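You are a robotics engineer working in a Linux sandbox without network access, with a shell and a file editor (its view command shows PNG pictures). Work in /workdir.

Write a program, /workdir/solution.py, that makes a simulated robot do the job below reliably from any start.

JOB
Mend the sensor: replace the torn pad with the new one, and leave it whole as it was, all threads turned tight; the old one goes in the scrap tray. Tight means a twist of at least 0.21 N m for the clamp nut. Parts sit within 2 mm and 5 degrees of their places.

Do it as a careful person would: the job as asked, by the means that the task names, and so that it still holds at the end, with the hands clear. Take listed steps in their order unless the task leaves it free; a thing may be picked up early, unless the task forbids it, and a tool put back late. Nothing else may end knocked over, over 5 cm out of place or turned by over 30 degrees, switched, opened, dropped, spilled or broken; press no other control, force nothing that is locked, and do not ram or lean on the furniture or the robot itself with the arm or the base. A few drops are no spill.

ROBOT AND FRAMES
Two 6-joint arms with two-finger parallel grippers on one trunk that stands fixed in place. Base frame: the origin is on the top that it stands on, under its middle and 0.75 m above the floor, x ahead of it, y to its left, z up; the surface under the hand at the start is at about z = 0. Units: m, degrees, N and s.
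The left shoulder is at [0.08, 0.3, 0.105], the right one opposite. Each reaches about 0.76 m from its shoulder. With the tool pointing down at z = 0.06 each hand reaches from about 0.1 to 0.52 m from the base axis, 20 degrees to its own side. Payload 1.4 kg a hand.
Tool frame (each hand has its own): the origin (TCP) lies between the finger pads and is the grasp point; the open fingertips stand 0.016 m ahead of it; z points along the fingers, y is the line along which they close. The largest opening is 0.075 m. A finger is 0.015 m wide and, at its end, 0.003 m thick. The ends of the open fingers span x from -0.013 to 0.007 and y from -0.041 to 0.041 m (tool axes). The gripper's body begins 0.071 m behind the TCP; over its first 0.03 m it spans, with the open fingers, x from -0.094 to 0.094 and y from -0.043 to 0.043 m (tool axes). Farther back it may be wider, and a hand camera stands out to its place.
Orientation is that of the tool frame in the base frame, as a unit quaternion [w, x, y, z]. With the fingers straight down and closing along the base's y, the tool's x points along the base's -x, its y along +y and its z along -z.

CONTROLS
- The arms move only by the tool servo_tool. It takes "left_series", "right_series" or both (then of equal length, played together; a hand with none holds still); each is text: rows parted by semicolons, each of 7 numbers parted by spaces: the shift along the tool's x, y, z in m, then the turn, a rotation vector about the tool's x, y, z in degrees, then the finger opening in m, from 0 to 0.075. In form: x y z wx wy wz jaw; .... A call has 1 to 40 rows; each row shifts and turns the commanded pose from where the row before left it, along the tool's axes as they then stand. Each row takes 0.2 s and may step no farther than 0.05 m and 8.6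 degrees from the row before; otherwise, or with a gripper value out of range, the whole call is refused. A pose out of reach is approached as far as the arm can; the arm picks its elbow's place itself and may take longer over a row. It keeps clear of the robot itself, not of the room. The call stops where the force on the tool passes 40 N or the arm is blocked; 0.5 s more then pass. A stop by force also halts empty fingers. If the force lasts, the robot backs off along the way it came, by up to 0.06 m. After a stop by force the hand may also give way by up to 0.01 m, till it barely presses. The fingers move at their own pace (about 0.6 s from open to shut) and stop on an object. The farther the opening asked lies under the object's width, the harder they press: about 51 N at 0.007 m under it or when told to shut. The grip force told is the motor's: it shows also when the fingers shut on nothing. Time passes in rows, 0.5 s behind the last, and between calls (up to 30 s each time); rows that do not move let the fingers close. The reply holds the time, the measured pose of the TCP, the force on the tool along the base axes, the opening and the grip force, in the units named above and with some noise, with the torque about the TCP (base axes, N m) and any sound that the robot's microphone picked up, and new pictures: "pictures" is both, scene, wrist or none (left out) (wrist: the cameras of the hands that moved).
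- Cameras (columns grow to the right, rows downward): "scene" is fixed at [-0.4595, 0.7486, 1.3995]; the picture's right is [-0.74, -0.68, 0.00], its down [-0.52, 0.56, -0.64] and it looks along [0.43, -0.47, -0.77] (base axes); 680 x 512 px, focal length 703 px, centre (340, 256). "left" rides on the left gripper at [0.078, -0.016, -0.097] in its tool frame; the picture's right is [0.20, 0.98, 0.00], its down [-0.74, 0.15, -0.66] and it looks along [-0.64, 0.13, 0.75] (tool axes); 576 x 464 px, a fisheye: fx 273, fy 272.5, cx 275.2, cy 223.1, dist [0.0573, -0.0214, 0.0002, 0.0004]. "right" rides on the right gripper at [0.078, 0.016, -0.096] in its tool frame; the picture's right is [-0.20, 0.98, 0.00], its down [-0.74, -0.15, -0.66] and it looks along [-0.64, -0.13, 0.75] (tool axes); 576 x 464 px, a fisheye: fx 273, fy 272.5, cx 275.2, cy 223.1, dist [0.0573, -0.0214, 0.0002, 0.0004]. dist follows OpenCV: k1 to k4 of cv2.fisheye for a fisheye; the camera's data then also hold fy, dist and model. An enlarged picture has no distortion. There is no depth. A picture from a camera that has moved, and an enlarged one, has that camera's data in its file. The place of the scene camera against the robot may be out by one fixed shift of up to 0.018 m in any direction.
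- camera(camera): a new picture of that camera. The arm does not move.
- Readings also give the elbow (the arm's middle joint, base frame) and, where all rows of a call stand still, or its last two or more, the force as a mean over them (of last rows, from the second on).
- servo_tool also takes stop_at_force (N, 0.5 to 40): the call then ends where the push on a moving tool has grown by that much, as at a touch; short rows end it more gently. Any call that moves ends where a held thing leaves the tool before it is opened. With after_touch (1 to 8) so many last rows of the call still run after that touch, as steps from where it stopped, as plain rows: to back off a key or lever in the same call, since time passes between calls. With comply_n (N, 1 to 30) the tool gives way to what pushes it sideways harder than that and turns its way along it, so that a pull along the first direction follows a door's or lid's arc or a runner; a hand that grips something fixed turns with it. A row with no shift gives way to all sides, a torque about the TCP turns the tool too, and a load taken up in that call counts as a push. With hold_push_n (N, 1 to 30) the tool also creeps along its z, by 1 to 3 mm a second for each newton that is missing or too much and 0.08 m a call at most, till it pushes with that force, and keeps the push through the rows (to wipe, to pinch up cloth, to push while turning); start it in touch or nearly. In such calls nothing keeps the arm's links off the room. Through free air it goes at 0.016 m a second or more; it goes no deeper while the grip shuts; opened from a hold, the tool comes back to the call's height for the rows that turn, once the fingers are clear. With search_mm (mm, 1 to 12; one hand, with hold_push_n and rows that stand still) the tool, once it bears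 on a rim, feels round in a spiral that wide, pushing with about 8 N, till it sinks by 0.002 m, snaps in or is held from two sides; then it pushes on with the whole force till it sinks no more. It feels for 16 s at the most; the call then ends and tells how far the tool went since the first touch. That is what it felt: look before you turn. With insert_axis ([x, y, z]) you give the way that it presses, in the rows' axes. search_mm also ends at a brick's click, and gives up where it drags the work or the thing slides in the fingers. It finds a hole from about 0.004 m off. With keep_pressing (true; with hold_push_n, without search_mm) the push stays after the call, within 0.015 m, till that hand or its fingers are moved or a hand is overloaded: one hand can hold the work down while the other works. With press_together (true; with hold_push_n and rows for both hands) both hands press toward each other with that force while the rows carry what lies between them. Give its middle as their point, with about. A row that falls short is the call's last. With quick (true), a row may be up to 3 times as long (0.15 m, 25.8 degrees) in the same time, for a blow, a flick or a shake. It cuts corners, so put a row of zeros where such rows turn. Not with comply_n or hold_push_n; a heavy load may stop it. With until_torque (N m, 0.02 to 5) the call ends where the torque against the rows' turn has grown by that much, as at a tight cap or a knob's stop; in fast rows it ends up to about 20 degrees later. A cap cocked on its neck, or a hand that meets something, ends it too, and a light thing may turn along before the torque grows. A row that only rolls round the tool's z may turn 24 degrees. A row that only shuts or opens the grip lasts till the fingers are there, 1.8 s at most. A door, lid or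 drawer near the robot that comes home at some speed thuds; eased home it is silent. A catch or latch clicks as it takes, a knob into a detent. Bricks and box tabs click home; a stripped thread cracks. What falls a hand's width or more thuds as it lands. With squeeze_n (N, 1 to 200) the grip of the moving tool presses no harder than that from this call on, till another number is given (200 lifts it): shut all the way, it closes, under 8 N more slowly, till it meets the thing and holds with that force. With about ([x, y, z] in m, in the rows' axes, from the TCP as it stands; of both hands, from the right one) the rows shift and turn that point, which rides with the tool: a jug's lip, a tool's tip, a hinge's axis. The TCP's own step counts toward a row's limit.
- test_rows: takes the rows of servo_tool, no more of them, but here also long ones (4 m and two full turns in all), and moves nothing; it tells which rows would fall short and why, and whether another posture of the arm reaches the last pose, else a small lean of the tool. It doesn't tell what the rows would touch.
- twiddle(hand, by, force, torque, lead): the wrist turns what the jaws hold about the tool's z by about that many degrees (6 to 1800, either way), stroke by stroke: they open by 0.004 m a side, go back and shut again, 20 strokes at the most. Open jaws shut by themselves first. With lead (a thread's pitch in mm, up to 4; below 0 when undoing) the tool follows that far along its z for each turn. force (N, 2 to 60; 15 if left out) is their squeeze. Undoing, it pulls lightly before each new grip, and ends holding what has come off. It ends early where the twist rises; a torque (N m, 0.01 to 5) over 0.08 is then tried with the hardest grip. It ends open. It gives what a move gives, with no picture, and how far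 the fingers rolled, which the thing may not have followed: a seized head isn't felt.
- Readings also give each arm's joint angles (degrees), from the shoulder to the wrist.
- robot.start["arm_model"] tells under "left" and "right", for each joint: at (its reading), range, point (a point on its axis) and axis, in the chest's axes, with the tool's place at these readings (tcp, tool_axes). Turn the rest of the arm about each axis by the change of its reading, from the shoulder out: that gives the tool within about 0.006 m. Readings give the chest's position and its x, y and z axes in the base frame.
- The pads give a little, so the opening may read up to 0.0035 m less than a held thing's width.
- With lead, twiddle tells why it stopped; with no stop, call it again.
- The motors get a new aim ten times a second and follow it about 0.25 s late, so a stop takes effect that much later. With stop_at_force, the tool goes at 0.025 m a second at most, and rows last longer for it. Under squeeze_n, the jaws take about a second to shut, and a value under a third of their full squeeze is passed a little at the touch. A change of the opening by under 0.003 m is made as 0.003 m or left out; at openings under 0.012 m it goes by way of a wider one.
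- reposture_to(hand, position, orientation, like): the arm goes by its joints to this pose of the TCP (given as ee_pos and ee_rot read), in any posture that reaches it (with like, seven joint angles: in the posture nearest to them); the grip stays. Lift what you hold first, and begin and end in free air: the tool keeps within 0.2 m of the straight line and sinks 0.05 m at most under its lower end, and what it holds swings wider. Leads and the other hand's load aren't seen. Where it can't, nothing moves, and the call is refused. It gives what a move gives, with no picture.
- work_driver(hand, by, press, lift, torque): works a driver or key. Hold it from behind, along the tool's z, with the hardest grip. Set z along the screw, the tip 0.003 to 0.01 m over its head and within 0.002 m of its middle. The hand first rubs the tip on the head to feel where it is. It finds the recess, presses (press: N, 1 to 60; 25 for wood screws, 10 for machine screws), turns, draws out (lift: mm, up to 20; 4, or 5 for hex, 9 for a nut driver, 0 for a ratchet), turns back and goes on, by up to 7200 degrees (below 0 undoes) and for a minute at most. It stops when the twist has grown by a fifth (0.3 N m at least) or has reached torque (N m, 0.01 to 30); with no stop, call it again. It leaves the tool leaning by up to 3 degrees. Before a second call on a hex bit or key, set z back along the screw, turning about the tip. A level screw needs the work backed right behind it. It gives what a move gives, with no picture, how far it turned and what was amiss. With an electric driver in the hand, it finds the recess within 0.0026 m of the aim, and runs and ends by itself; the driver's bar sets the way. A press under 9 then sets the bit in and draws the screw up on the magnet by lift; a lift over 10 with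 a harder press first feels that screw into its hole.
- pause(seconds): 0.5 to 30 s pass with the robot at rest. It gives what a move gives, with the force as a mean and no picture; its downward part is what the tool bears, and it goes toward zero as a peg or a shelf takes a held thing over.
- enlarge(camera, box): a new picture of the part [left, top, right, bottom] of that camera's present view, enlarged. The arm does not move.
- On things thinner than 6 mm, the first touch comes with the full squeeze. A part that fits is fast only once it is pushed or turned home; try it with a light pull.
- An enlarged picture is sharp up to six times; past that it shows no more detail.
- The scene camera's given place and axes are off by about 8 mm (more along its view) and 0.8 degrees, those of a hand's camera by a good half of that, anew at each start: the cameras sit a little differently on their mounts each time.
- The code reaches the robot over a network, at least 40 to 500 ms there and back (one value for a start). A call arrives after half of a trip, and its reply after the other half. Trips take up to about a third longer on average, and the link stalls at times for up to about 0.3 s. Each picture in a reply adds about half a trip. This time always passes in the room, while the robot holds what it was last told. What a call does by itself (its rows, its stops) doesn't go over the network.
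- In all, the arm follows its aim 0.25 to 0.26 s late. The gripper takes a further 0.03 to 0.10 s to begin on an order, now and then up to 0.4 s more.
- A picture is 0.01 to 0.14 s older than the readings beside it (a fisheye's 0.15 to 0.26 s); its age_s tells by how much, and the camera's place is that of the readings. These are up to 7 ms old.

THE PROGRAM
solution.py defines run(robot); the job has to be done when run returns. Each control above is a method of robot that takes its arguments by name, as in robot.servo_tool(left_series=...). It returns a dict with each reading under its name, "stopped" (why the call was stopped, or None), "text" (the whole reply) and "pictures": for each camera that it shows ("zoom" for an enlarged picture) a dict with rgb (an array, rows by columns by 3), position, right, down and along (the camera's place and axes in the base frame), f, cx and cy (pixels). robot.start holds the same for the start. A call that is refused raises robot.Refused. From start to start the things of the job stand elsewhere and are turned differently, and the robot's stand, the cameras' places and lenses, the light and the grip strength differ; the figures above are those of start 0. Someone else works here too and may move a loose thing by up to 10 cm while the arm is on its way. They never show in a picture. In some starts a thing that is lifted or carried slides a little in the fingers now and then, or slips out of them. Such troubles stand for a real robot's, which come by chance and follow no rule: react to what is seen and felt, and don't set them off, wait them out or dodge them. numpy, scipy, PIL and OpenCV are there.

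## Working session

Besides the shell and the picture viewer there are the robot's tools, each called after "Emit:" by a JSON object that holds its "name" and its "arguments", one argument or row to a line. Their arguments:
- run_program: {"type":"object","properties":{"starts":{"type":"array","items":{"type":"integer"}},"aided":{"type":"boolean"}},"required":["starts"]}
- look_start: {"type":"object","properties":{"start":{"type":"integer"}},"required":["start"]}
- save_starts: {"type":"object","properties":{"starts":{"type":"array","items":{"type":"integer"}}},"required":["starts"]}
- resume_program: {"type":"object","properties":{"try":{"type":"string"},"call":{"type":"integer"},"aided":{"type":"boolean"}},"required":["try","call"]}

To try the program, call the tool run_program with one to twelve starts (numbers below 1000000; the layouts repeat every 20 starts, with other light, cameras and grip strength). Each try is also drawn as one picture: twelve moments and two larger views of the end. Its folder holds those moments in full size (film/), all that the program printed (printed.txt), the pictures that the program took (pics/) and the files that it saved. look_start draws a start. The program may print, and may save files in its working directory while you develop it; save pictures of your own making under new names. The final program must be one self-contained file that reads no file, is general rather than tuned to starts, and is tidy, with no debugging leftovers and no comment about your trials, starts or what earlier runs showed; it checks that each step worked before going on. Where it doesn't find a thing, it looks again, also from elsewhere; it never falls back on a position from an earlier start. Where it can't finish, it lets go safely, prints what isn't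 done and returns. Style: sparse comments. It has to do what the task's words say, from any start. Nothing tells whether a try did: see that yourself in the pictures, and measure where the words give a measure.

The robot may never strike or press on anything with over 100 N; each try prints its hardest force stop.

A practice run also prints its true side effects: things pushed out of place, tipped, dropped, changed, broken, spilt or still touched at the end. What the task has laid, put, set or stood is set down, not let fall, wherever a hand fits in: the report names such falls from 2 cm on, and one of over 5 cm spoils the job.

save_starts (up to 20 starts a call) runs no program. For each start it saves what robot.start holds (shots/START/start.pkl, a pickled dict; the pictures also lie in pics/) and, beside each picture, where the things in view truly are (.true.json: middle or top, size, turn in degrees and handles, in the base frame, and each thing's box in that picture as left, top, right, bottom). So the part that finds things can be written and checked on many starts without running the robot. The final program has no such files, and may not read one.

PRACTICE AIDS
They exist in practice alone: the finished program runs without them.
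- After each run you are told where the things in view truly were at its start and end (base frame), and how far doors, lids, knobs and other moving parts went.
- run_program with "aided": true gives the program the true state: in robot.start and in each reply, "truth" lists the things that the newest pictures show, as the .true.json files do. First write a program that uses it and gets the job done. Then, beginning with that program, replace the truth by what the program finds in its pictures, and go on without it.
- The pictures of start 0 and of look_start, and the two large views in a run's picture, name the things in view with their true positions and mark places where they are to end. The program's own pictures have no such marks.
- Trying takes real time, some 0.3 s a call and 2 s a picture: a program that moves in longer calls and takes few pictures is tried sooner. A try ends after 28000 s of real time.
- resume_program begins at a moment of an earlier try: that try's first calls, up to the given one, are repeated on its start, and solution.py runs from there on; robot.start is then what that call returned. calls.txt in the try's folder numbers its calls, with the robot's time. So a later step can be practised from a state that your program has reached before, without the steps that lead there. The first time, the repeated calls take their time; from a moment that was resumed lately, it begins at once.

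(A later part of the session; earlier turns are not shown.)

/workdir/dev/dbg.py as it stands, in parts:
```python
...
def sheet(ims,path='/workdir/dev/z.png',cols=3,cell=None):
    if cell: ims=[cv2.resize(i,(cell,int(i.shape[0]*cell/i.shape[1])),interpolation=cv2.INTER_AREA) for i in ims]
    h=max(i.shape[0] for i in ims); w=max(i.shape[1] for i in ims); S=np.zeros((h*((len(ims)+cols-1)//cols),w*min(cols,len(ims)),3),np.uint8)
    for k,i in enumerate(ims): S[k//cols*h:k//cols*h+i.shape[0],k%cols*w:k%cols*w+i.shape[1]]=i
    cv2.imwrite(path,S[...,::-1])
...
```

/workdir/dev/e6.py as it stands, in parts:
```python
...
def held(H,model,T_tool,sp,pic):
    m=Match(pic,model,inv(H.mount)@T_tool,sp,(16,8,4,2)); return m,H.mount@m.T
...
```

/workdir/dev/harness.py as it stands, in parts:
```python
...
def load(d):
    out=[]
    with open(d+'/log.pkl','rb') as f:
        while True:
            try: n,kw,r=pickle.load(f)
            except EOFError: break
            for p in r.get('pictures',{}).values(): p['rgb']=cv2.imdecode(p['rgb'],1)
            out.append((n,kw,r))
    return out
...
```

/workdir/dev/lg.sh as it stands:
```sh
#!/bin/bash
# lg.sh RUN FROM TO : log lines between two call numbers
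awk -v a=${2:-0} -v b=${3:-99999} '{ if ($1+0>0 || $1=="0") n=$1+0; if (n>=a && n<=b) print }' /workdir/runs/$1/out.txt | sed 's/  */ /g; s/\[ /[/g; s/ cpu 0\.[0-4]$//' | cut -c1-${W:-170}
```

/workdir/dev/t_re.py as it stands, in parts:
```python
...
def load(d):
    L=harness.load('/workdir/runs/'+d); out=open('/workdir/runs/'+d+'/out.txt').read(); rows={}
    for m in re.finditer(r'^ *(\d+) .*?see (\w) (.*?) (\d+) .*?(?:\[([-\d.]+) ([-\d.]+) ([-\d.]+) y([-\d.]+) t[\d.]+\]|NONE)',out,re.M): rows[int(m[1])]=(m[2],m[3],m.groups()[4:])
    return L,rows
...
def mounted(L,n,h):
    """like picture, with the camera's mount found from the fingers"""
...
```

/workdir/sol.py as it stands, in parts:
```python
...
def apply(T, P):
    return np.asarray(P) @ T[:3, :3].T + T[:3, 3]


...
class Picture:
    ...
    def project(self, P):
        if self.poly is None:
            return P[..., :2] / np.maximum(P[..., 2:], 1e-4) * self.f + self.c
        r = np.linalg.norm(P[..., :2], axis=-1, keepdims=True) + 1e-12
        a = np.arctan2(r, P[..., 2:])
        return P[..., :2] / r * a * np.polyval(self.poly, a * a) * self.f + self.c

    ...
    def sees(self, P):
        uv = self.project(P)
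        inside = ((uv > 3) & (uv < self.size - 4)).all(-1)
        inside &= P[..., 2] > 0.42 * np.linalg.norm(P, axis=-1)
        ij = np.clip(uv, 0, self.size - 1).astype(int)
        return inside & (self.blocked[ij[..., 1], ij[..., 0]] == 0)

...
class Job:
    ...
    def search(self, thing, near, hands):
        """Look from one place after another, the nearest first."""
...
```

```bash
cd /workdir; W=190 dev/lg.sh 018_start3 588 640 | grep -v "sensor 6"; python - <<'E'
import sys; sys.path[:0]=['dev']
from t_re import *
L=harness.load('/workdir/runs/018_start3')
for n in range(586,640):
    c,kw,r=L[n]
    t=[(np.round(np.array(x['centre'])*1000).tolist(),np.round(np.array(x['size'])*1000).tolist(),x.get('tilt')) for x in r.get('truth',[]) if x['name']=='clamp nut']
    snd=[l for l in r.get('text','').split('\n') if 'sound' in l or 'heard' in l]
    print(n,c,r.get('left_width'),r.get('left_ee_pos'),t,snd)
print([x for x in L[600][2]['truth'] if x['name']=='clamp nut'])
E
```

```text
 588 1201.6 see l clamp nut+ 8 q 0.94 n 91 innov [-0.2 -0.1 -0.1 -0. -0.1 -0. ] [153.4 93.3 0.8 y-60.9 t0.3]
 595 1213.1 settle [153.4 93.4 20.8 y119.1 t0.3] 0.0008 -> at [153.5 92.4 20.6 y-61.2 t0.3] lag [0. -0. 0.3 -0.1 -0.3 0.4] w 43.4 F [0.7 -2.2 0. ] M [0.01 0.09 -0.04]
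 596 1214.8 grip 24.0 at [154.1 92.8 20.7 y-60.9 t0.3] lag [-0.6 -0.4 0.2 -0.1 -0.3 0.2] w 26.7 F [1. -3.3 0.7] M [0.03 0.04 -0.06]
Looking again: the clamp nut slipped out of the fingers
 597 1217.3 find clamp nut+ [0.15 0.09]
 601 1222.0 see l clamp nut+ 12 q 0.41 n 38 NONE
 602 1222.0 see l clamp nut+ 12 q 0.93 n 91 innov [-0.5 1.6 2.4 -0.7 -0.1 0. ] [146.4 85.5 2.4 y0.0 t0.7]
 602 1222.0 fasten clamp nut+
 602 1222.0 hand_for clamp nut+ -> left 
 602 1222.0 start_thread clamp nut+ left
 602 1222.0 insert clamp nut+ (left)
 602 1222.0 plan clamp nut+ (left) (..) -> (left,0,0) 
 602 1222.0 take clamp nut+ left 0 0
 605 1232.7 see l clamp nut+ 8 q 0.96 n 93 innov [-0.8 -0.6 -1.2 -0. 0.3 0. ] [145.5 84.9 1.2 y-0.0 t0.7]
 607 1235.7 see l clamp nut+ 8 q 0.97 n 93 innov [-0.3 -0.1 -0.1 0.2 0. 0. ] [145.2 84.9 1.1 y-0.0 t0.6]
 608 1238.9 settle [145.3 85.1 21.1 y180.0 t0.6] 0.0008 -> at [145.8 85.5 21.3 y-0.1 t0.3] lag [-0.5 -0.4 -0.1 -0.2 0.4 0.1] w 44.3 F [-0.6 0.5 1.6] M [0.06 -0.07 -0.02]
 609 1240.5 grip 24.0 at [145.0 85.2 20.8 y-0.2 t0.2] lag [0.3 -0.2 0.3 -0.3 0.2 0.2] w 26.7 F [-0.4 1.7 0.7] M [0. 0.05 -0.01]
Looking again: the clamp nut slipped out of the fingers
 610 1242.9 find clamp nut+ [0.14 0.08]
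 614 1249.2 see l clamp nut+ 12 q 0.36 n 35 NONE
 615 1249.2 see l clamp nut+ 12 q 0.50 n 48 NONE
 616 1249.2 see l clamp nut+ 12 q 0.24 n 21 NONE
 620 1263.6 see r clamp nut+ 12 q 0.29 n 29 NONE
 621 1263.6 see r clamp nut+ 12 q 0.43 n 42 NONE
 622 1263.6 see r clamp nut+ 12 q 0.25 n 21 NONE
 623 1263.6 see r clamp nut+ 12 q 0.30 n 30 NONE
 627 1278.4 see l clamp nut+ 12 q 0.32 n 19 NONE
 631 1289.8 see r clamp nut+ 12 q 0.36 n 34 NONE
 632 1289.8 see r clamp nut+ 12 q 0.87 n 71 innov [-1.1 -1.6 3.9 -0.1 -0.2 -0. ] [317.3 22.5 53.9 y-0.0 t0.2]
 633 1289.8 see r clamp nut+ 12 q 0.31 n 33 NONE
 634 1289.8 see r clamp nut+ 12 q 0.24 n 24 NONE
 638 1303.2 see l clamp nut+ 12 q 0.99 n 98 innov [-1.2 3.3 3.2 0.2 0.3 0. ] [315.0 27.0 53.2 y0.0 t0.4]
 639 1303.2 see l clamp nut+ 12 q 0.37 n 37 NONE
 640 1303.2 see l clamp nut+ 12 q 0.42 n 44 NONE
586 enlarge None None [([155.0, 96.0, 8.0], [28.0, 28.0, 15.0], 0), ([321.0, 38.0, 63.0], [28.0, 28.0, 15.0], 0)] []
587 servo_tool 0.0434 [0.1554, 0.0839, 0.043] [([155.0, 96.0, 8.0], [28.0, 28.0, 15.0], 0), ([321.0, 38.0, 63.0], [28.0, 28.0, 15.0], 0)] []
588 enlarge None None [([155.0, 96.0, 8.0], [28.0, 28.0, 15.0], 0), ([321.0, 38.0, 63.0], [28.0, 28.0, 15.0], 0)] []
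589 servo_tool 0.0434 [0.1556, 0.0841, 0.0228] [([155.0, 96.0, 8.0], [28.0, 28.0, 15.0], 0), ([321.0, 38.0, 63.0], [28.0, 28.0, 15.0], 0)] []
590 servo_tool 0.0434 [0.1549, 0.0838, 0.0217] [([155.0, 96.0, 8.0], [28.0, 28.0, 15.0], 0), ([321.0, 38.0, 63.0], [28.0, 28.0, 15.0], 0)] []
591 servo_tool 0.0434 [0.1552, 0.0838, 0.0214] [([155.0, 96.0, 8.0], [28.0, 28.0, 15.0], 0), ([321.0, 38.0, 63.0], [28.0, 28.0, 15.0], 0)] []
592 servo_tool 0.0434 [0.155, 0.0833, 0.0208] [([155.0, 96.0, 8.0], [28.0, 28.0, 15.0], 0), ([321.0, 38.0, 63.0], [28.0, 28.0, 15.0], 0)] []
593 servo_tool 0.0434 [0.1551, 0.0821, 0.0211] [([155.0, 96.0, 8.0], [28.0, 28.0, 15.0], 0), ([321.0, 38.0, 63.0], [28.0, 28.0, 15.0], 0)] []
594 servo_tool 0.0434 [0.1555, 0.0821, 0.0215] [([155.0, 96.0, 8.0], [28.0, 28.0, 15.0], 0), ([321.0, 38.0, 63.0], [28.0, 28.0, 15.0], 0)] []
595 servo_tool 0.0434 [0.1554, 0.082, 0.0214] [([155.0, 96.0, 8.0], [28.0, 28.0, 15.0], 0), ([321.0, 38.0, 63.0], [28.0, 28.0, 15.0], 0)] []
596 servo_tool 0.0267 [0.156, 0.0824, 0.0215] [([156.0, 96.0, 8.0], [28.0, 28.0, 15.0], 0), ([321.0, 38.0, 63.0], [28.0, 28.0, 15.0], 0)] []
597 servo_tool 0.0242 [0.1571, 0.0843, 0.0554] [([149.0, 88.0, 8.0], [28.0, 28.0, 15.0], 0), ([321.0, 38.0, 63.0], [28.0, 28.0, 15.0], 0)] []
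598 servo_tool 0.0242 [0.1573, 0.0848, 0.116] [([149.0, 88.0, 8.0], [28.0, 28.0, 15.0], 0), ([321.0, 38.0, 63.0], [28.0, 28.0, 15.0], 0)] []
599 servo_tool 0.0242 [0.1469, 0.1011, 0.1606] [([149.0, 88.0, 8.0], [28.0, 28.0, 15.0], 0), ([321.0, 38.0, 63.0], [28.0, 28.0, 15.0], 0)] []
600 camera None None [([149.0, 88.0, 8.0], [28.0, 28.0, 15.0], 0), ([321.0, 38.0, 63.0], [28.0, 28.0, 15.0], 0)] []
601 enlarge None None [([149.0, 88.0, 8.0], [28.0, 28.0, 15.0], 0), ([321.0, 38.0, 63.0], [28.0, 28.0, 15.0], 0)] []
602 enlarge None None [([149.0, 88.0, 8.0], [28.0, 28.0, 15.0], 0), ([321.0, 38.0, 63.0], [28.0, 28.0, 15.0], 0)] []
603 servo_tool 0.0443 [0.1462, 0.0823, 0.1187] [([149.0, 88.0, 8.0], [28.0, 28.0, 15.0], 0), ([321.0, 38.0, 63.0], [28.0, 28.0, 15.0], 0)] []
604 servo_tool 0.0443 [0.1459, 0.0803, 0.0692] [([149.0, 88.0, 8.0], [28.0, 28.0, 15.0], 0), ([321.0, 38.0, 63.0], [28.0, 28.0, 15.0], 0)] []
605 enlarge None None [([149.0, 88.0, 8.0], [28.0, 28.0, 15.0], 0), ([321.0, 38.0, 63.0], [28.0, 28.0, 15.0], 0)] []
606 servo_tool 0.0443 [0.1461, 0.0778, 0.043] [([149.0, 88.0, 8.0], [28.0, 28.0, 15.0], 0), ([321.0, 38.0, 63.0], [28.0, 28.0, 15.0], 0)] []
607 enlarge None None [([149.0, 88.0, 8.0], [28.0, 28.0, 15.0], 0), ([321.0, 38.0, 63.0], [28.0, 28.0, 15.0], 0)] []
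608 servo_tool 0.0443 [0.1464, 0.0768, 0.0215] [([149.0, 88.0, 8.0], [28.0, 28.0, 15.0], 0), ([321.0, 38.0, 63.0], [28.0, 28.0, 15.0], 0)] []
609 servo_tool 0.0267 [0.1456, 0.0765, 0.021] [([149.0, 88.0, 8.0], [28.0, 28.0, 15.0], 0), ([321.0, 38.0, 63.0], [28.0, 28.0, 15.0], 0)] []
610 servo_tool 0.0242 [0.1455, 0.0761, 0.0621] [([151.0, 34.0, 8.0], [28.0, 28.0, 15.0], 180), ([321.0, 38.0, 63.0], [28.0, 28.0, 15.0], 0)] []
611 servo_tool 0.0242 [0.1458, 0.0769, 0.1156] [([151.0, 34.0, 8.0], [28.0, 28.0, 15.0], 180), ([321.0, 38.0, 63.0], [28.0, 28.0, 15.0], 0)] []
612 servo_tool 0.0242 [0.1376, 0.0924, 0.1606] [([151.0, 34.0, 8.0], [28.0, 28.0, 15.0], 180), ([321.0, 38.0, 63.0], [28.0, 28.0, 15.0], 0)] []
613 camera None None [([151.0, 34.0, 8.0], [28.0, 28.0, 15.0], 180), ([321.0, 38.0, 63.0], [28.0, 28.0, 15.0], 0)] []
614 enlarge None None [([151.0, 34.0, 8.0], [28.0, 28.0, 15.0], 180), ([321.0, 38.0, 63.0], [28.0, 28.0, 15.0], 0)] []
615 enlarge None None [([151.0, 34.0, 8.0], [28.0, 28.0, 15.0], 180), ([321.0, 38.0, 63.0], [28.0, 28.0, 15.0], 0)] []
616 enlarge None None [([151.0, 34.0, 8.0], [28.0, 28.0, 15.0], 180), ([321.0, 38.0, 63.0], [28.0, 28.0, 15.0], 0)] []
617 servo_tool 0.0242 [0.1835, 0.443, 0.1606] [([151.0, 34.0, 8.0], [28.0, 28.0, 15.0], 180), ([321.0, 38.0, 63.0], [28.0, 28.0, 15.0], 0)] []
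618 servo_tool 0.0242 [0.1836, 0.443, 0.1606] [([151.0, 34.0, 8.0], [28.0, 28.0, 15.0], 180), ([321.0, 38.0, 63.0], [28.0, 28.0, 15.0], 0)] []
619 camera None None [([151.0, 34.0, 8.0], [28.0, 28.0, 15.0], 180), ([321.0, 38.0, 63.0], [28.0, 28.0, 15.0], 0)] []
620 enlarge None None [([151.0, 34.0, 8.0], [28.0, 28.0, 15.0], 180), ([321.0, 38.0, 63.0], [28.0, 28.0, 15.0], 0)] []
621 enlarge None None [([151.0, 34.0, 8.0], [28.0, 28.0, 15.0], 180), ([321.0, 38.0, 63.0], [28.0, 28.0, 15.0], 0)] []
622 enlarge None None [([151.0, 34.0, 8.0], [28.0, 28.0, 15.0], 180), ([321.0, 38.0, 63.0], [28.0, 28.0, 15.0], 0)] []
623 enlarge None None [([151.0, 34.0, 8.0], [28.0, 28.0, 15.0], 180), ([321.0, 38.0, 63.0], [28.0, 28.0, 15.0], 0)] []
624 servo_tool 0.0242 [0.1838, 0.443, 0.1607] [([151.0, 34.0, 8.0], [28.0, 28.0, 15.0], 180), ([321.0, 38.0, 63.0], [28.0, 28.0, 15.0], 0)] []
625 servo_tool 0.0242 [0.1829, 0.1814, 0.162] [([151.0, 34.0, 8.0], [28.0, 28.0, 15.0], 180), ([321.0, 38.0, 63.0], [28.0, 28.0, 15.0], 0)] []
626 camera None None [([151.0, 34.0, 8.0], [28.0, 28.0, 15.0], 180), ([321.0, 38.0, 63.0], [28.0, 28.0, 15.0], 0)] []
627 enlarge None None [([151.0, 34.0, 8.0], [28.0, 28.0, 15.0], 180), ([321.0, 38.0, 63.0], [28.0, 28.0, 15.0], 0)] []
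628 servo_tool 0.0242 [0.1855, 0.4452, 0.1602] [([151.0, 34.0, 8.0], [28.0, 28.0, 15.0], 180), ([321.0, 38.0, 63.0], [28.0, 28.0, 15.0], 0)] []
629 servo_tool 0.0242 [0.1858, 0.4453, 0.1604] [([151.0, 34.0, 8.0], [28.0, 28.0, 15.0], 180), ([321.0, 38.0, 63.0], [28.0, 28.0, 15.0], 0)] []
630 camera None None [([151.0, 34.0, 8.0], [28.0, 28.0, 15.0], 180), ([321.0, 38.0, 63.0], [28.0, 28.0, 15.0], 0)] []
631 enlarge None None [([151.0, 34.0, 8.0], [28.0, 28.0, 15.0], 180), ([321.0, 38.0, 63.0], [28.0, 28.0, 15.0], 0)] []
632 enlarge None None [([151.0, 34.0, 8.0], [28.0, 28.0, 15.0], 180), ([321.0, 38.0, 63.0], [28.0, 28.0, 15.0], 0)] []
633 enlarge None None [([151.0, 34.0, 8.0], [28.0, 28.0, 15.0], 180), ([321.0, 38.0, 63.0], [28.0, 28.0, 15.0], 0)] []
634 enlarge None None [([151.0, 34.0, 8.0], [28.0, 28.0, 15.0], 180), ([321.0, 38.0, 63.0], [28.0, 28.0, 15.0], 0)] []
635 servo_tool 0.0242 [0.186, 0.4455, 0.1606] [([151.0, 34.0, 8.0], [28.0, 28.0, 15.0], 180), ([321.0, 38.0, 63.0], [28.0, 28.0, 15.0], 0)] []
636 servo_tool 0.0242 [0.3378, 0.1898, 0.1635] [([151.0, 34.0, 8.0], [28.0, 28.0, 15.0], 180), ([321.0, 38.0, 63.0], [28.0, 28.0, 15.0], 0)] []
637 camera None None [([151.0, 34.0, 8.0], [28.0, 28.0, 15.0], 180), ([321.0, 38.0, 63.0], [28.0, 28.0, 15.0], 0)] []
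638 enlarge None None [([151.0, 34.0, 8.0], [28.0, 28.0, 15.0], 180), ([321.0, 38.0, 63.0], [28.0, 28.0, 15.0], 0)] []
639 enlarge None None [([151.0, 34.0, 8.0], [28.0, 28.0, 15.0], 180), ([321.0, 38.0, 63.0], [28.0, 28.0, 15.0], 0)] []
[{'name': 'clamp nut', 'centre': [0.149, 0.088, 0.008], 'size': [0.028, 0.028, 0.015], 'yaw': 138.0, 'tilt': 0, 'foot_top_z': [0.0, 0.015]}, {'name': 'clamp nut', 'centre': [0.321, 0.038, 0.063], 'size': [0.028, 0.028, 0.015], 'yaw': -125.0, 'tilt': 0, 'foot_top_z': [0.055, 0.07]}]
```

```bash
cd /workdir; cat > dev/t_land.py <<'E'
"""where parts lay before and after each 'Looking again' / 'Gave up'"""
import sys,re; sys.path[:0]=['/workdir/dev','/workdir']
import harness,numpy as np
for d in sys.argv[1:]:
    n=0; ev=[]
    for l in open('/workdir/runs/%s/out.txt'%d):
        m=re.match(r' *(\d+) ',l)
        if m: n=int(m[1])
        elif l.startswith(('Looking','Gave')): ev.append((n,l.strip()))
    if not ev: continue
    L=harness.load('/workdir/runs/'+d)
    for n,l in ev:
        print(d,n,l[:90])
        def st(k): return [(x['name'][-5:],*[int(round(v*1000)) for v in x['centre']],'t%d'%x['tilt']) for x in L[min(k,len(L)-1)][2].get('truth',[]) if x['name'] in('clamp nut','clamp frame','pad','torn pad')]
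        a,b=st(n-1),st(n+4)
        print('     ',[x for x in a if x not in b],'->',[x for x in b if x not in a], 'sensor',[(np.round(x['centre'][:2],3).tolist(),x['yaw']) for x in L[n][2].get('truth',[]) if x['name']=='touch sensor'])
E
python dev/t_land.py 018_start{2,3,14,15,17,19} 017_start11 014_start10
```

```text
018_start2 370 Looking again: the clamp frame slipped out of the fingers
      [('frame', 166, 464, 4, 't0')] -> [('frame', 263, 140, 4, 't0')] sensor [([0.31, -0.006], -131.0)]
018_start2 388 Looking again: the clamp frame slipped out of the fingers
      [('frame', 263, 140, 4, 't0')] -> [('frame', 285, 85, 13, 't20')] sensor [([0.31, -0.006], -131.0)]
018_start2 415 Looking again: the clamp frame slipped out of the fingers
      [('frame', 293, 81, 24, 't17')] -> [('frame', 242, 39, 12, 't16')] sensor [([0.31, -0.006], -131.0)]
018_start3 358 Looking again: the left arm was stopped: stopped in row 19 (left hand): the held thing lef
      [('frame', 209, 426, 4, 't0')] -> [('frame', 219, 107, 4, 't180')] sensor [([0.32, 0.085], -88.0)]
018_start3 384 Looking again: the clamp frame is not where it was
      [] -> [] sensor [([0.32, 0.085], -88.0)]
018_start3 596 Looking again: the clamp nut slipped out of the fingers
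      [('p nut', 155, 96, 8, 't0')] -> [('p nut', 149, 88, 8, 't0')] sensor [([0.32, 0.084], -88.0)]
018_start3 609 Looking again: the clamp nut slipped out of the fingers
      [('p nut', 149, 88, 8, 't0')] -> [('p nut', 151, 34, 8, 't180')] sensor [([0.32, 0.084], -88.0)]
018_start3 692 Gave up: the clamp nut is nowhere to be seen. Not done: tighten the clamp nut, check the w
      [] -> [] sensor [([0.32, 0.084], -88.0)]
018_start14 435 Looking again: the clamp nut slipped out of the fingers
      [('p nut', 262, -112, 8, 't0')] -> [('p nut', 262, -111, 8, 't0')] sensor [([0.319, -0.003], -28.0)]
018_start15 217 Looking again: the clamp nut slipped out of the fingers
      [('p nut', 216, 53, 75, 't0')] -> [('p nut', 260, 67, 23, 't0')] sensor [([0.235, 0.011], -65.0)]
018_start15 234 Looking again: the clamp nut is not where it was
      [] -> [] sensor [([0.235, 0.011], -65.0)]
018_start15 276 Looking again: the clamp frame slipped out of the fingers
      [('frame', 237, 8, 71, 't0')] -> [('frame', 209, 146, 12, 't7')] sensor [([0.235, 0.011], -65.0)]
018_start15 602 Looking again: the clamp nut is not where it was
      [] -> [] sensor [([0.238, 0.011], -63.0)]
018_start15 619 Gave up: the clamp nut is out of reach. Not done: tighten the clamp nut, check the work.
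      [] -> [] sensor [([0.238, 0.011], -63.0)]
018_start17 415 Looking again: the clamp nut is not where it was
      [] -> [] sensor [([0.263, 0.025], -45.0)]
018_start19 462 Looking again: the clamp nut does not go in
      [('p nut', 211, -31, 72, 't4')] -> [('p nut', 213, -36, 81, 't2')] sensor [([0.237, 0.004], -124.0)]
018_start19 624 Looking again: the clamp nut does not go in
      [('p nut', 266, 41, 72, 't2')] -> [('p nut', 264, 42, 85, 't1')] sensor [([0.238, 0.003], -123.0)]
017_start11 366 Looking again: the clamp frame slipped out of the fingers
      [('frame', 146, 498, 4, 't0')] -> [('frame', 147, 502, 4, 't0')] sensor [([0.357, 0.054], -82.0)]
017_start11 456 Looking again: the clamp nut does not go in
      [('p nut', 358, 23, 68, 't1')] -> [('p nut', 362, 11, 86, 't0')] sensor [([0.357, 0.054], -82.0)]
017_start11 483 Looking again: the left arm was stopped: stopped in row 12 (left hand): the held thing lef
      [] -> [] sensor [([0.357, 0.054], -82.0)]
014_start10 253 Looking again: the clamp frame slipped out of the fingers
      [('frame', 280, 7, 69, 't0'), ('p nut', 208, -98, 8, 't0')] -> [('frame', 229, -140, 14, 't171'), ('p nut', 205, -98, 8, 't0')] sensor [([0.279, 0.006], -32.0)]
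014_start10 458 Looking again: the clamp nut does not go in
      [('p nut', 326, -16, 72, 't1')] -> [('p nut', 318, -18, 82, 't1')] sensor [([0.279, 0.006], -32.0)]
014_start10 493 Looking again: the fingers did not close on a clamp nut
      [('p nut', 330, -16, 66, 't39')] -> [('p nut', 407, -24, 8, 't0')] sensor [([0.279, 0.006], -32.0)]
014_start10 617 Looking again: the right hand met something
      [] -> [] sensor [([0.28, 0.006], -32.0)]
014_start10 694 Looking again: the clamp nut does not go in
      [('p nut', 238, 35, 72, 't6')] -> [('p nut', 242, 32, 80, 't3')] sensor [([0.28, 0.006], -32.0)]
014_start10 731 Looking again: the clamp nut does not go in
      [('p nut', 237, 35, 72, 't2')] -> [('p nut', 240, 34, 87, 't1')] sensor [([0.28, 0.006], -32.0)]
014_start10 771 Looking again: the clamp nut does not go in
      [('p nut', 234, 29, 72, 't1')] -> [('p nut', 237, 30, 81, 't0')] sensor [([0.28, 0.006], -32.0)]
```

```bash
cd /workdir; cat > dev/t_slide.py <<'E'
"""first look at a held part after each grip: how far it lay from the expected"""
import sys,re
for d in sys.argv[1:]:
    out=[];held=None
    for l in open('/workdir/runs/%s/out.txt'%d):
        m=re.match(r' *(\d+) +[\d.]+ +(take|comes_off) (?:\w+ )??(clamp nut.|clamp frame|new pad|torn pad)',l)
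        if m: held=m[3]; ph=m[2]
        if re.search(r' release ',l): held=None
        if re.search(r' (set_down|insert) ',l): pass
        m=re.match(r' *(\d+) .*see \w (clamp nut.|clamp frame|new pad|torn pad) (4|12) .*innov \[(.*?)\]',l)
        if m and m[2]==held:
            v=[float(x) for x in m[4].split()]
            if max(map(abs,v[:3]))>1.5 or max(map(abs,v[3:]))>2: out.append('%s %s %s'%(m[1],held[-5:],v))
    print(d,'; '.join(out))
E
python dev/t_slide.py 018_start{0,2,3,5,7,9,13,14,15,16,17,19} 017_start11 014_start10; python - <<'E'
import sys; sys.path[:0]=['/workdir/dev']
import harness
for d,ns in(('018_start2',(369,370,371,388,389,415,416)),('018_start3',(358,359,597,610)),('018_start15',(217,218,276,277))):
    L=harness.load('/workdir/runs/'+d)
    for n in ns:
        c,kw,r=L[n]
        if c=='servo_tool':
            h='left' if 'left_series' in kw else 'right'
            print(d,n,len(kw[h+'_series'].split(';')),r[h+'_ee_pos'],r[h+'_width'],[l for l in r['text'].split('\n') if not l.startswith(('left','right','chest','clock'))])
E
```

```text
018_start0 578  nut+ [2.1, -0.1, 0.6, -0.0, 0.2, -0.0]
018_start2 116  nut- [0.2, -2.0, -0.1, -0.1, 0.3, -0.0]; 220  nut+ [-2.2, -0.3, -0.8, 0.4, -0.1, 0.0]; 444 frame [0.2, 2.7, -0.5, 0.7, 0.6, 1.3]
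018_start3 212  nut+ [-1.0, 1.2, -2.0, 0.0, 0.0, 0.0]; 322 w pad [0.2, -0.1, -4.6, -0.1, -2.6, 0.1]; 602  nut+ [-0.5, 1.6, 2.4, -0.7, -0.1, 0.0]; 632  nut+ [-1.1, -1.6, 3.9, -0.1, -0.2, -0.0]; 638  nut+ [-1.2, 3.3, 3.2, 0.2, 0.3, 0.0]; 655  nut+ [-0.6, -2.3, 2.0, -0.4, 0.2, 0.0]
018_start5 349 w pad [0.4, 0.1, -2.6, 0.2, -2.0, 0.3]; 453  nut- [0.8, 2.1, 1.0, -0.1, 0.3, -0.0]
018_start7 109  nut- [-2.1, -0.1, -0.8, 0.2, -0.5, 0.0]; 538  nut+ [1.7, 0.7, -0.2, -0.1, 0.2, -0.0]
018_start9 
018_start13 361  nut+ [-3.5, -5.7, 2.2, -1.2, 0.4, -0.0]; 727  nut+ [-1.0, 1.7, 0.7, -0.1, 0.3, -0.0]
018_start14 110  nut- [-2.0, 1.2, 1.0, 0.2, -0.3, 0.0]; 378 frame [-1.0, -0.1, -3.2, 0.4, -1.8, 0.3]; 440  nut- [0.2, -0.0, -1.8, 0.2, -0.4, -0.0]
018_start15 115  nut- [-2.1, -1.3, -0.1, 0.5, -0.1, -0.0]; 225  nut+ [4.0, -3.6, -4.0, 0.5, 0.6, -0.0]; 226  nut+ [-2.7, 4.2, 13.4, -0.2, -0.5, 0.0]; 253  nut+ [-3.8, 2.8, -3.2, -0.9, -0.3, 0.0]; 619  nut+ [-22.3, 12.0, 15.7, -11.3, 2.6, -0.2]
018_start16 206  nut+ [-1.3, -0.7, 1.7, 0.4, -0.1, 0.0]; 246 frame [1.6, 0.2, -0.2, -0.3, 0.2, 0.5]
018_start17 213  nut+ [1.0, 1.3, -1.7, -0.1, -0.4, -0.0]; 327 w pad [-0.7, -1.6, 0.2, 0.2, -0.2, 0.5]
018_start19 110  nut- [0.7, -2.0, 0.1, -0.1, 0.2, -0.0]; 256 frame [-1.8, 0.1, 0.6, -0.4, 0.0, -0.2]; 433  nut- [-0.5, -1.6, -0.3, -0.1, 0.2, 0.0]; 461  nut- [-0.4, 0.1, 0.6, -0.8, -4.5, 0.0]
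017_start11 212  nut+ [-0.2, 0.4, -1.9, 0.3, -0.0, 0.0]; 254 frame [-0.4, 0.0, -2.9, -0.4, 0.2, 0.2]; 288 n pad [-2.9, -2.0, 0.7, -0.1, -4.6, 0.3]; 434  nut- [3.2, 0.5, 1.0, -0.2, -0.1, -0.0]
014_start10 214  nut+ [0.8, -0.4, -1.8, -0.1, -0.3, -0.0]; 360 frame [-1.7, -0.6, 0.1, 0.1, 0.2, -0.1]; 499  nut- [3.0, 1.4, -3.5, -0.6, -0.2, 0.0]; 519  nut- [0.6, 2.0, -0.4, 0.1, -0.1, -0.0]; 522  nut- [0.6, 1.8, -0.6, 0.2, -0.1, 0.0]; 532  nut- [0.2, 1.7, -0.2, 0.2, -0.1, 0.0]; 539  nut- [0.5, 1.7, -0.7, 0.1, -0.0, 0.0]
018_start2 369 2 [0.1663, 0.464, 0.0188] 0.0708 []
018_start2 370 1 [0.166, 0.4641, 0.0186] 0.0536 []
018_start2 371 7 [0.1664, 0.4628, 0.0591] 0.0536 []
018_start2 388 1 [0.2636, 0.1392, 0.0175] 0.0536 []
018_start2 389 7 [0.2635, 0.1399, 0.0568] 0.0536 []
018_start2 415 3 [0.2917, 0.0843, 0.0439] 0.0535 []
018_start2 416 9 [0.2915, 0.0848, 0.1034] 0.0535 []
018_start3 358 1 [0.2015, 0.4349, 0.0193] 0.0536 []
018_start3 359 7 [0.2025, 0.4348, 0.0605] 0.0536 []
018_start3 597 7 [0.1571, 0.0843, 0.0554] 0.0242 ['stopped in row 6 (left hand): the held thing left the tool; the commanded pose is now the measured one']
018_start3 610 7 [0.1455, 0.0761, 0.0621] 0.0242 ['stopped in row 7 (left hand): the held thing left the tool; the commanded pose is now the measured one']
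018_start15 217 2 [0.2155, 0.0536, 0.0931] 0.027 []
018_start15 218 3 [0.2161, 0.0532, 0.1039] 0.027 []
018_start15 276 3 [0.2353, 0.0108, 0.0899] 0.0536 []
018_start15 277 3 [0.2349, 0.0107, 0.1002] 0.0536 []
```

```bash
cd /workdir; W=170 dev/lg.sh 018_start3 345 410 | grep -v "sensor 6" | cut -c1-150; ls runs/018_start3/s03[4-9]*.jpg | tr '\n' ' '
```

```text
 349 748.8 see l new pad 8 innov [0.7 0.2 0.2 -0. -0.1 0.1] [318.7 72.0 43.2 y87.2 t0.1]
 349 748.8 inspect left new pad -> True 
 349 748.8 fit clamp frame
 349 748.8 insert clamp frame (left,right)
 349 748.8 plan clamp frame (left,right) ([318.9 71.3 47.5 y87.1 t0.0],[318.9 71.3 47.5 y-92.9 t0.0]) -> (left,180,0) 
 349 748.8 take clamp frame left 180 0
 353 761.2 see l clamp frame 8 q 0.90 n 216 innov [-0.8 -0.9 -1.4 -0.1 -0.3 0.4] [228.6 424.5 -0.1 y-150.5 t1.5]
 355 764.3 see l clamp frame 8 q 0.92 n 239 innov [-0.2 0.8 0.5 0. 0.2 -0.1] [229.2 423.8 0.3 y-150.6 t1.3]
 357 768.9 settle [229.6 423.7 18.3 y-150.6 t1.3] 0.0008 -> at [230.1 423.6 18.3 y29.0 t1.2] lag [-1.2 -0.1 -1.3 0. -0.1 1.1] w 71.6 F [3. 2.5 -0.6] M
 358 770.5 grip 50.0 at [230.0 423.4 18.0 y29.2 t1.4] lag [-1. 0.1 -1. -0. -0.2 1. ] w 53.6 F [-2.1 -2.4 -0.3] M [0. -0.03 -0.03]
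Looking again: the left arm was stopped: stopped in row 19 (left hand): the held thing left the tool; the commanded pose is now the measured one
 360 778.5 fit clamp frame
 360 778.5 insert clamp frame (left,right)
 362 780.1 see l clamp frame 4 q 0.22 n 40 NONE
 363 780.1 see l clamp frame 12 q 0.41 n 75 NONE
 363 780.1 park left (left)
 363 780.1 set_down left (0.228,0.4245,0)
 367 791.5 see l clamp frame 4 q 0.05 n 11 NONE
 368 791.5 see l clamp frame 12 q 0.09 n 17 NONE
 379 810.2 feel -1 0.035 -> True at [229.4 425.5 15.9 y29.6 t0.6] lag [-0.9 -1.2 -2.2 -0.1 -0.5 0.1] w 50.8 F [-0.9 0.9 7.6] M [0.05 0.12 -0.02]
 379 810.2 release left
 383 815.8 see l clamp frame 8 q 0.05 n 12 NONE cpu 0.5
 384 815.8 see l clamp frame 20 q 0.05 n 11 NONE cpu 0.5
Looking again: the clamp frame is not where it was
 384 815.8 find clamp frame [0.23 0.43]
 392 833.2 see l clamp frame 22 q 0.99 n 239 innov [-6. -1. -1.9 0.1 -0.5 1. ] [216.0 106.0 -1.9 y79.0 t0.5]
 392 833.2 fit clamp frame
 392 833.2 insert clamp frame (left,right)
 392 833.2 plan clamp frame (left,right) ([318.9 71.3 47.5 y87.1 t0.0],[318.9 71.3 47.5 y-92.9 t0.0]) -> (left,180,0) 
 392 833.2 take clamp frame left 180 0
 395 845.7 see l clamp frame 8 q 0.97 n 258 innov [-4.5 -5.4 3.1 -0.1 0.4 0. ] [220.3 100.5 1.1 y79.0 t0.1]
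 397 848.5 see l clamp frame 8 q 0.95 n 253 innov [0.4 -0.2 -0.3 -0.2 0.1 0.2] [220.6 100.9 0.8 y79.2 t0.2]
 404 860.3 settle [220.6 100.9 18.8 y79.2 t0.2] 0.0008 -> at [221.4 100.5 18.8 y-101.0 t0.6] lag [-2.3 0.9 1.7 -0. 0.4 -0. ] w 71.6 F [1.1 -2.9 -1.7] 
 405 861.7 grip 50.0 at [220.9 100.4 18.8 y-101.0 t0.3] lag [-1.8 1. 1.8 -0.2 0.2 -0. ] w 53.6 F [0.6 -2.2 0.5] M [0.05 -0.05 0.07]
 409 869.2 see l clamp frame 4 q 0.92 n 208 innov [-1.1 -0.2 0.5 0.5 -0.1 -0.4] [318.6 70.2 81.6 y87.1 t0.3]
runs/018_start3/s0343.jpg runs/018_start3/s0344.jpg runs/018_start3/s0348.jpg runs/018_start3/s0349.jpg runs/018_start3/s0353.jpg runs/018_start3/s0355.jpg runs/018_start3/s0362.jpg runs/018_start3/s0363.jpg runs/018_start3/s0367.jpg runs/018_start3/s0368.jpg runs/018_start3/s0383.jpg runs/018_start3/s0384.jpg runs/018_start3/s0392.jpg runs/018_start3/s0395.jpg runs/018_start3/s0397.jpg 
```

```bash
cd /workdir; python - <<'E'
import sys; sys.path[:0]=['dev']
from t_re import *
L=harness.load('/workdir/runs/018_start3')
ims=[list(L[n][2]['pictures'].values())[0]['rgb'] for n in (355,397,362,409)]
print([i.shape for i in ims])
sheet(ims,cols=2,cell=760)
for n in (360,361): print(L[n][2]['left_width'],L[n][2]['left_grip_force'],L[n][2]['stopped'],L[n][2]['left_ee_pos'])
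E
```

```text
[(576, 576, 3), (576, 576, 3), (576, 576, 3), (576, 576, 3)]
0.0508 0.1 stopped in row 19 (left hand): the held thing left the tool; the commanded pose is now the measured one [0.3181, 0.0753, 0.1062]
0.0508 0.0 None [0.3206, 0.0759, 0.1025]
```

View /workdir/dev/z.png

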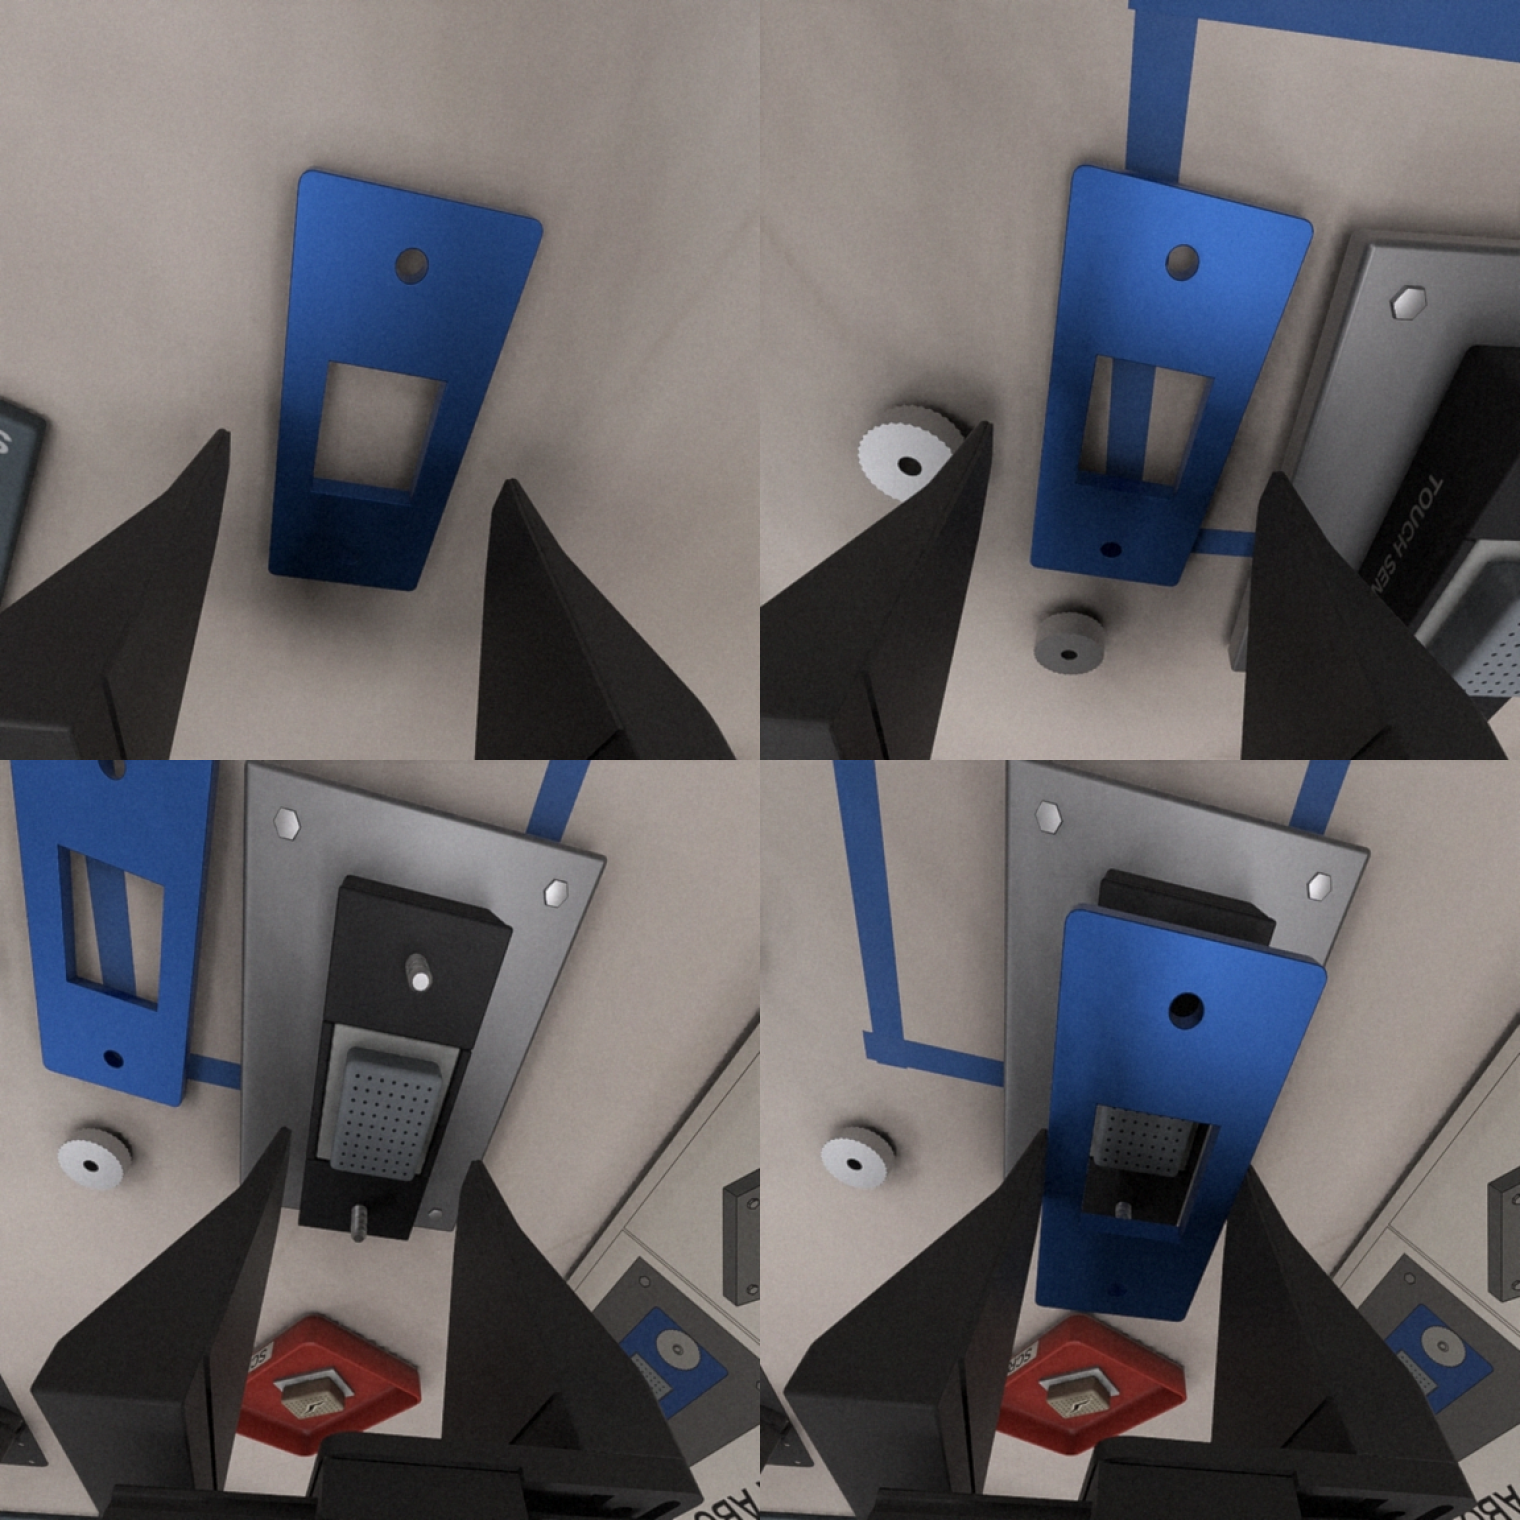

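```bash
cd /workdir; cat > dev/t_odd.py <<'E'
"""pictures in which a nut lies other than upright"""
from t_re import *
import glob,pickle,os
out=[]
for d in sorted(glob.glob('/workdir/runs/01[3-9]*/log.pkl')+glob.glob('/workdir/runs/0[2-9]*/log.pkl')):
    d=d.split('/')[-2]
    odd=False
    with open('/workdir/runs/'+d+'/log.pkl','rb') as f:
        try:
            while not odd:
                r=pickle.load(f)[2]; odd=any(x['name']=='clamp nut' and x['tilt']>15 for x in r.get('truth',[]))
        except EOFError: pass
    if not odd: continue
    L=harness.load('/workdir/runs/'+d)
    for n,(c,kw,r) in enumerate(L):
        for x in r.get('truth',[]):
            if x['name']=='clamp nut' and x['tilt']>15 and c in('camera','enlarge'):
                try: H,pic=mounted(L,n,kw['camera'][0])
                except Exception as e: continue
                P=apply(inv(pic.pose),x['centre'])
                if pic.sees(P[None])[0]: out.append((d,n,c,x,list(r['pictures'].values())[0],pic.pose,pic.blocked,pic.project(P),pic.f[0]/np.linalg.norm(P)))
pickle.dump(out,open('/workdir/dev/odd.pkl','wb'))
ims=[]
for d,n,c,x,data,T,b,uv,k in sorted(out,key=lambda o:-o[-1])[:18]:
    print(d,n,c,x['centre'],x['tilt'],int(k))
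    im=cv2.getRectSubPix(data['rgb'],(int(k*.09),)*2,tuple(map(float,uv))); im=cv2.resize(im,(260,260),interpolation=cv2.INTER_CUBIC); cv2.putText(im,'%s %d'%(d,n),(3,14),0,.45,(255,255,0)); ims.append(im)
print(len(out)); sheet(ims,cols=6)
E
python dev/t_odd.py
```

```text
014_start1 752 enlarge [0.259, 0.098, 0.066] 39 4615
014_start1 758 enlarge [0.259, 0.098, 0.066] 39 4516
014_start4 558 enlarge [0.212, 0.13, 0.069] 90 4477
014_start1 754 enlarge [0.259, 0.098, 0.066] 39 4277
014_start1 759 enlarge [0.259, 0.098, 0.066] 39 3887
014_start4 551 enlarge [0.212, 0.13, 0.069] 90 3605
014_start4 556 enlarge [0.212, 0.13, 0.069] 90 3585
014_start8 595 enlarge [0.308, -0.002, 0.069] 90 3581
014_start10 491 enlarge [0.33, -0.016, 0.066] 39 3576
014_start4 479 enlarge [0.218, 0.11, 0.087] 46 3513
014_start8 580 enlarge [0.303, -0.003, 0.069] 90 3510
014_start10 489 enlarge [0.33, -0.015, 0.066] 39 3508
014_start4 467 enlarge [0.208, 0.127, 0.067] 47 3488
014_start4 484 enlarge [0.32, 0.107, 0.05] 45 3470
014_start4 542 enlarge [0.203, 0.133, 0.069] 90 3440
014_start4 465 enlarge [0.208, 0.127, 0.067] 47 3420
014_start4 540 enlarge [0.203, 0.133, 0.069] 90 3402
014_start1 773 enlarge [0.259, 0.098, 0.066] 39 3197
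97
```

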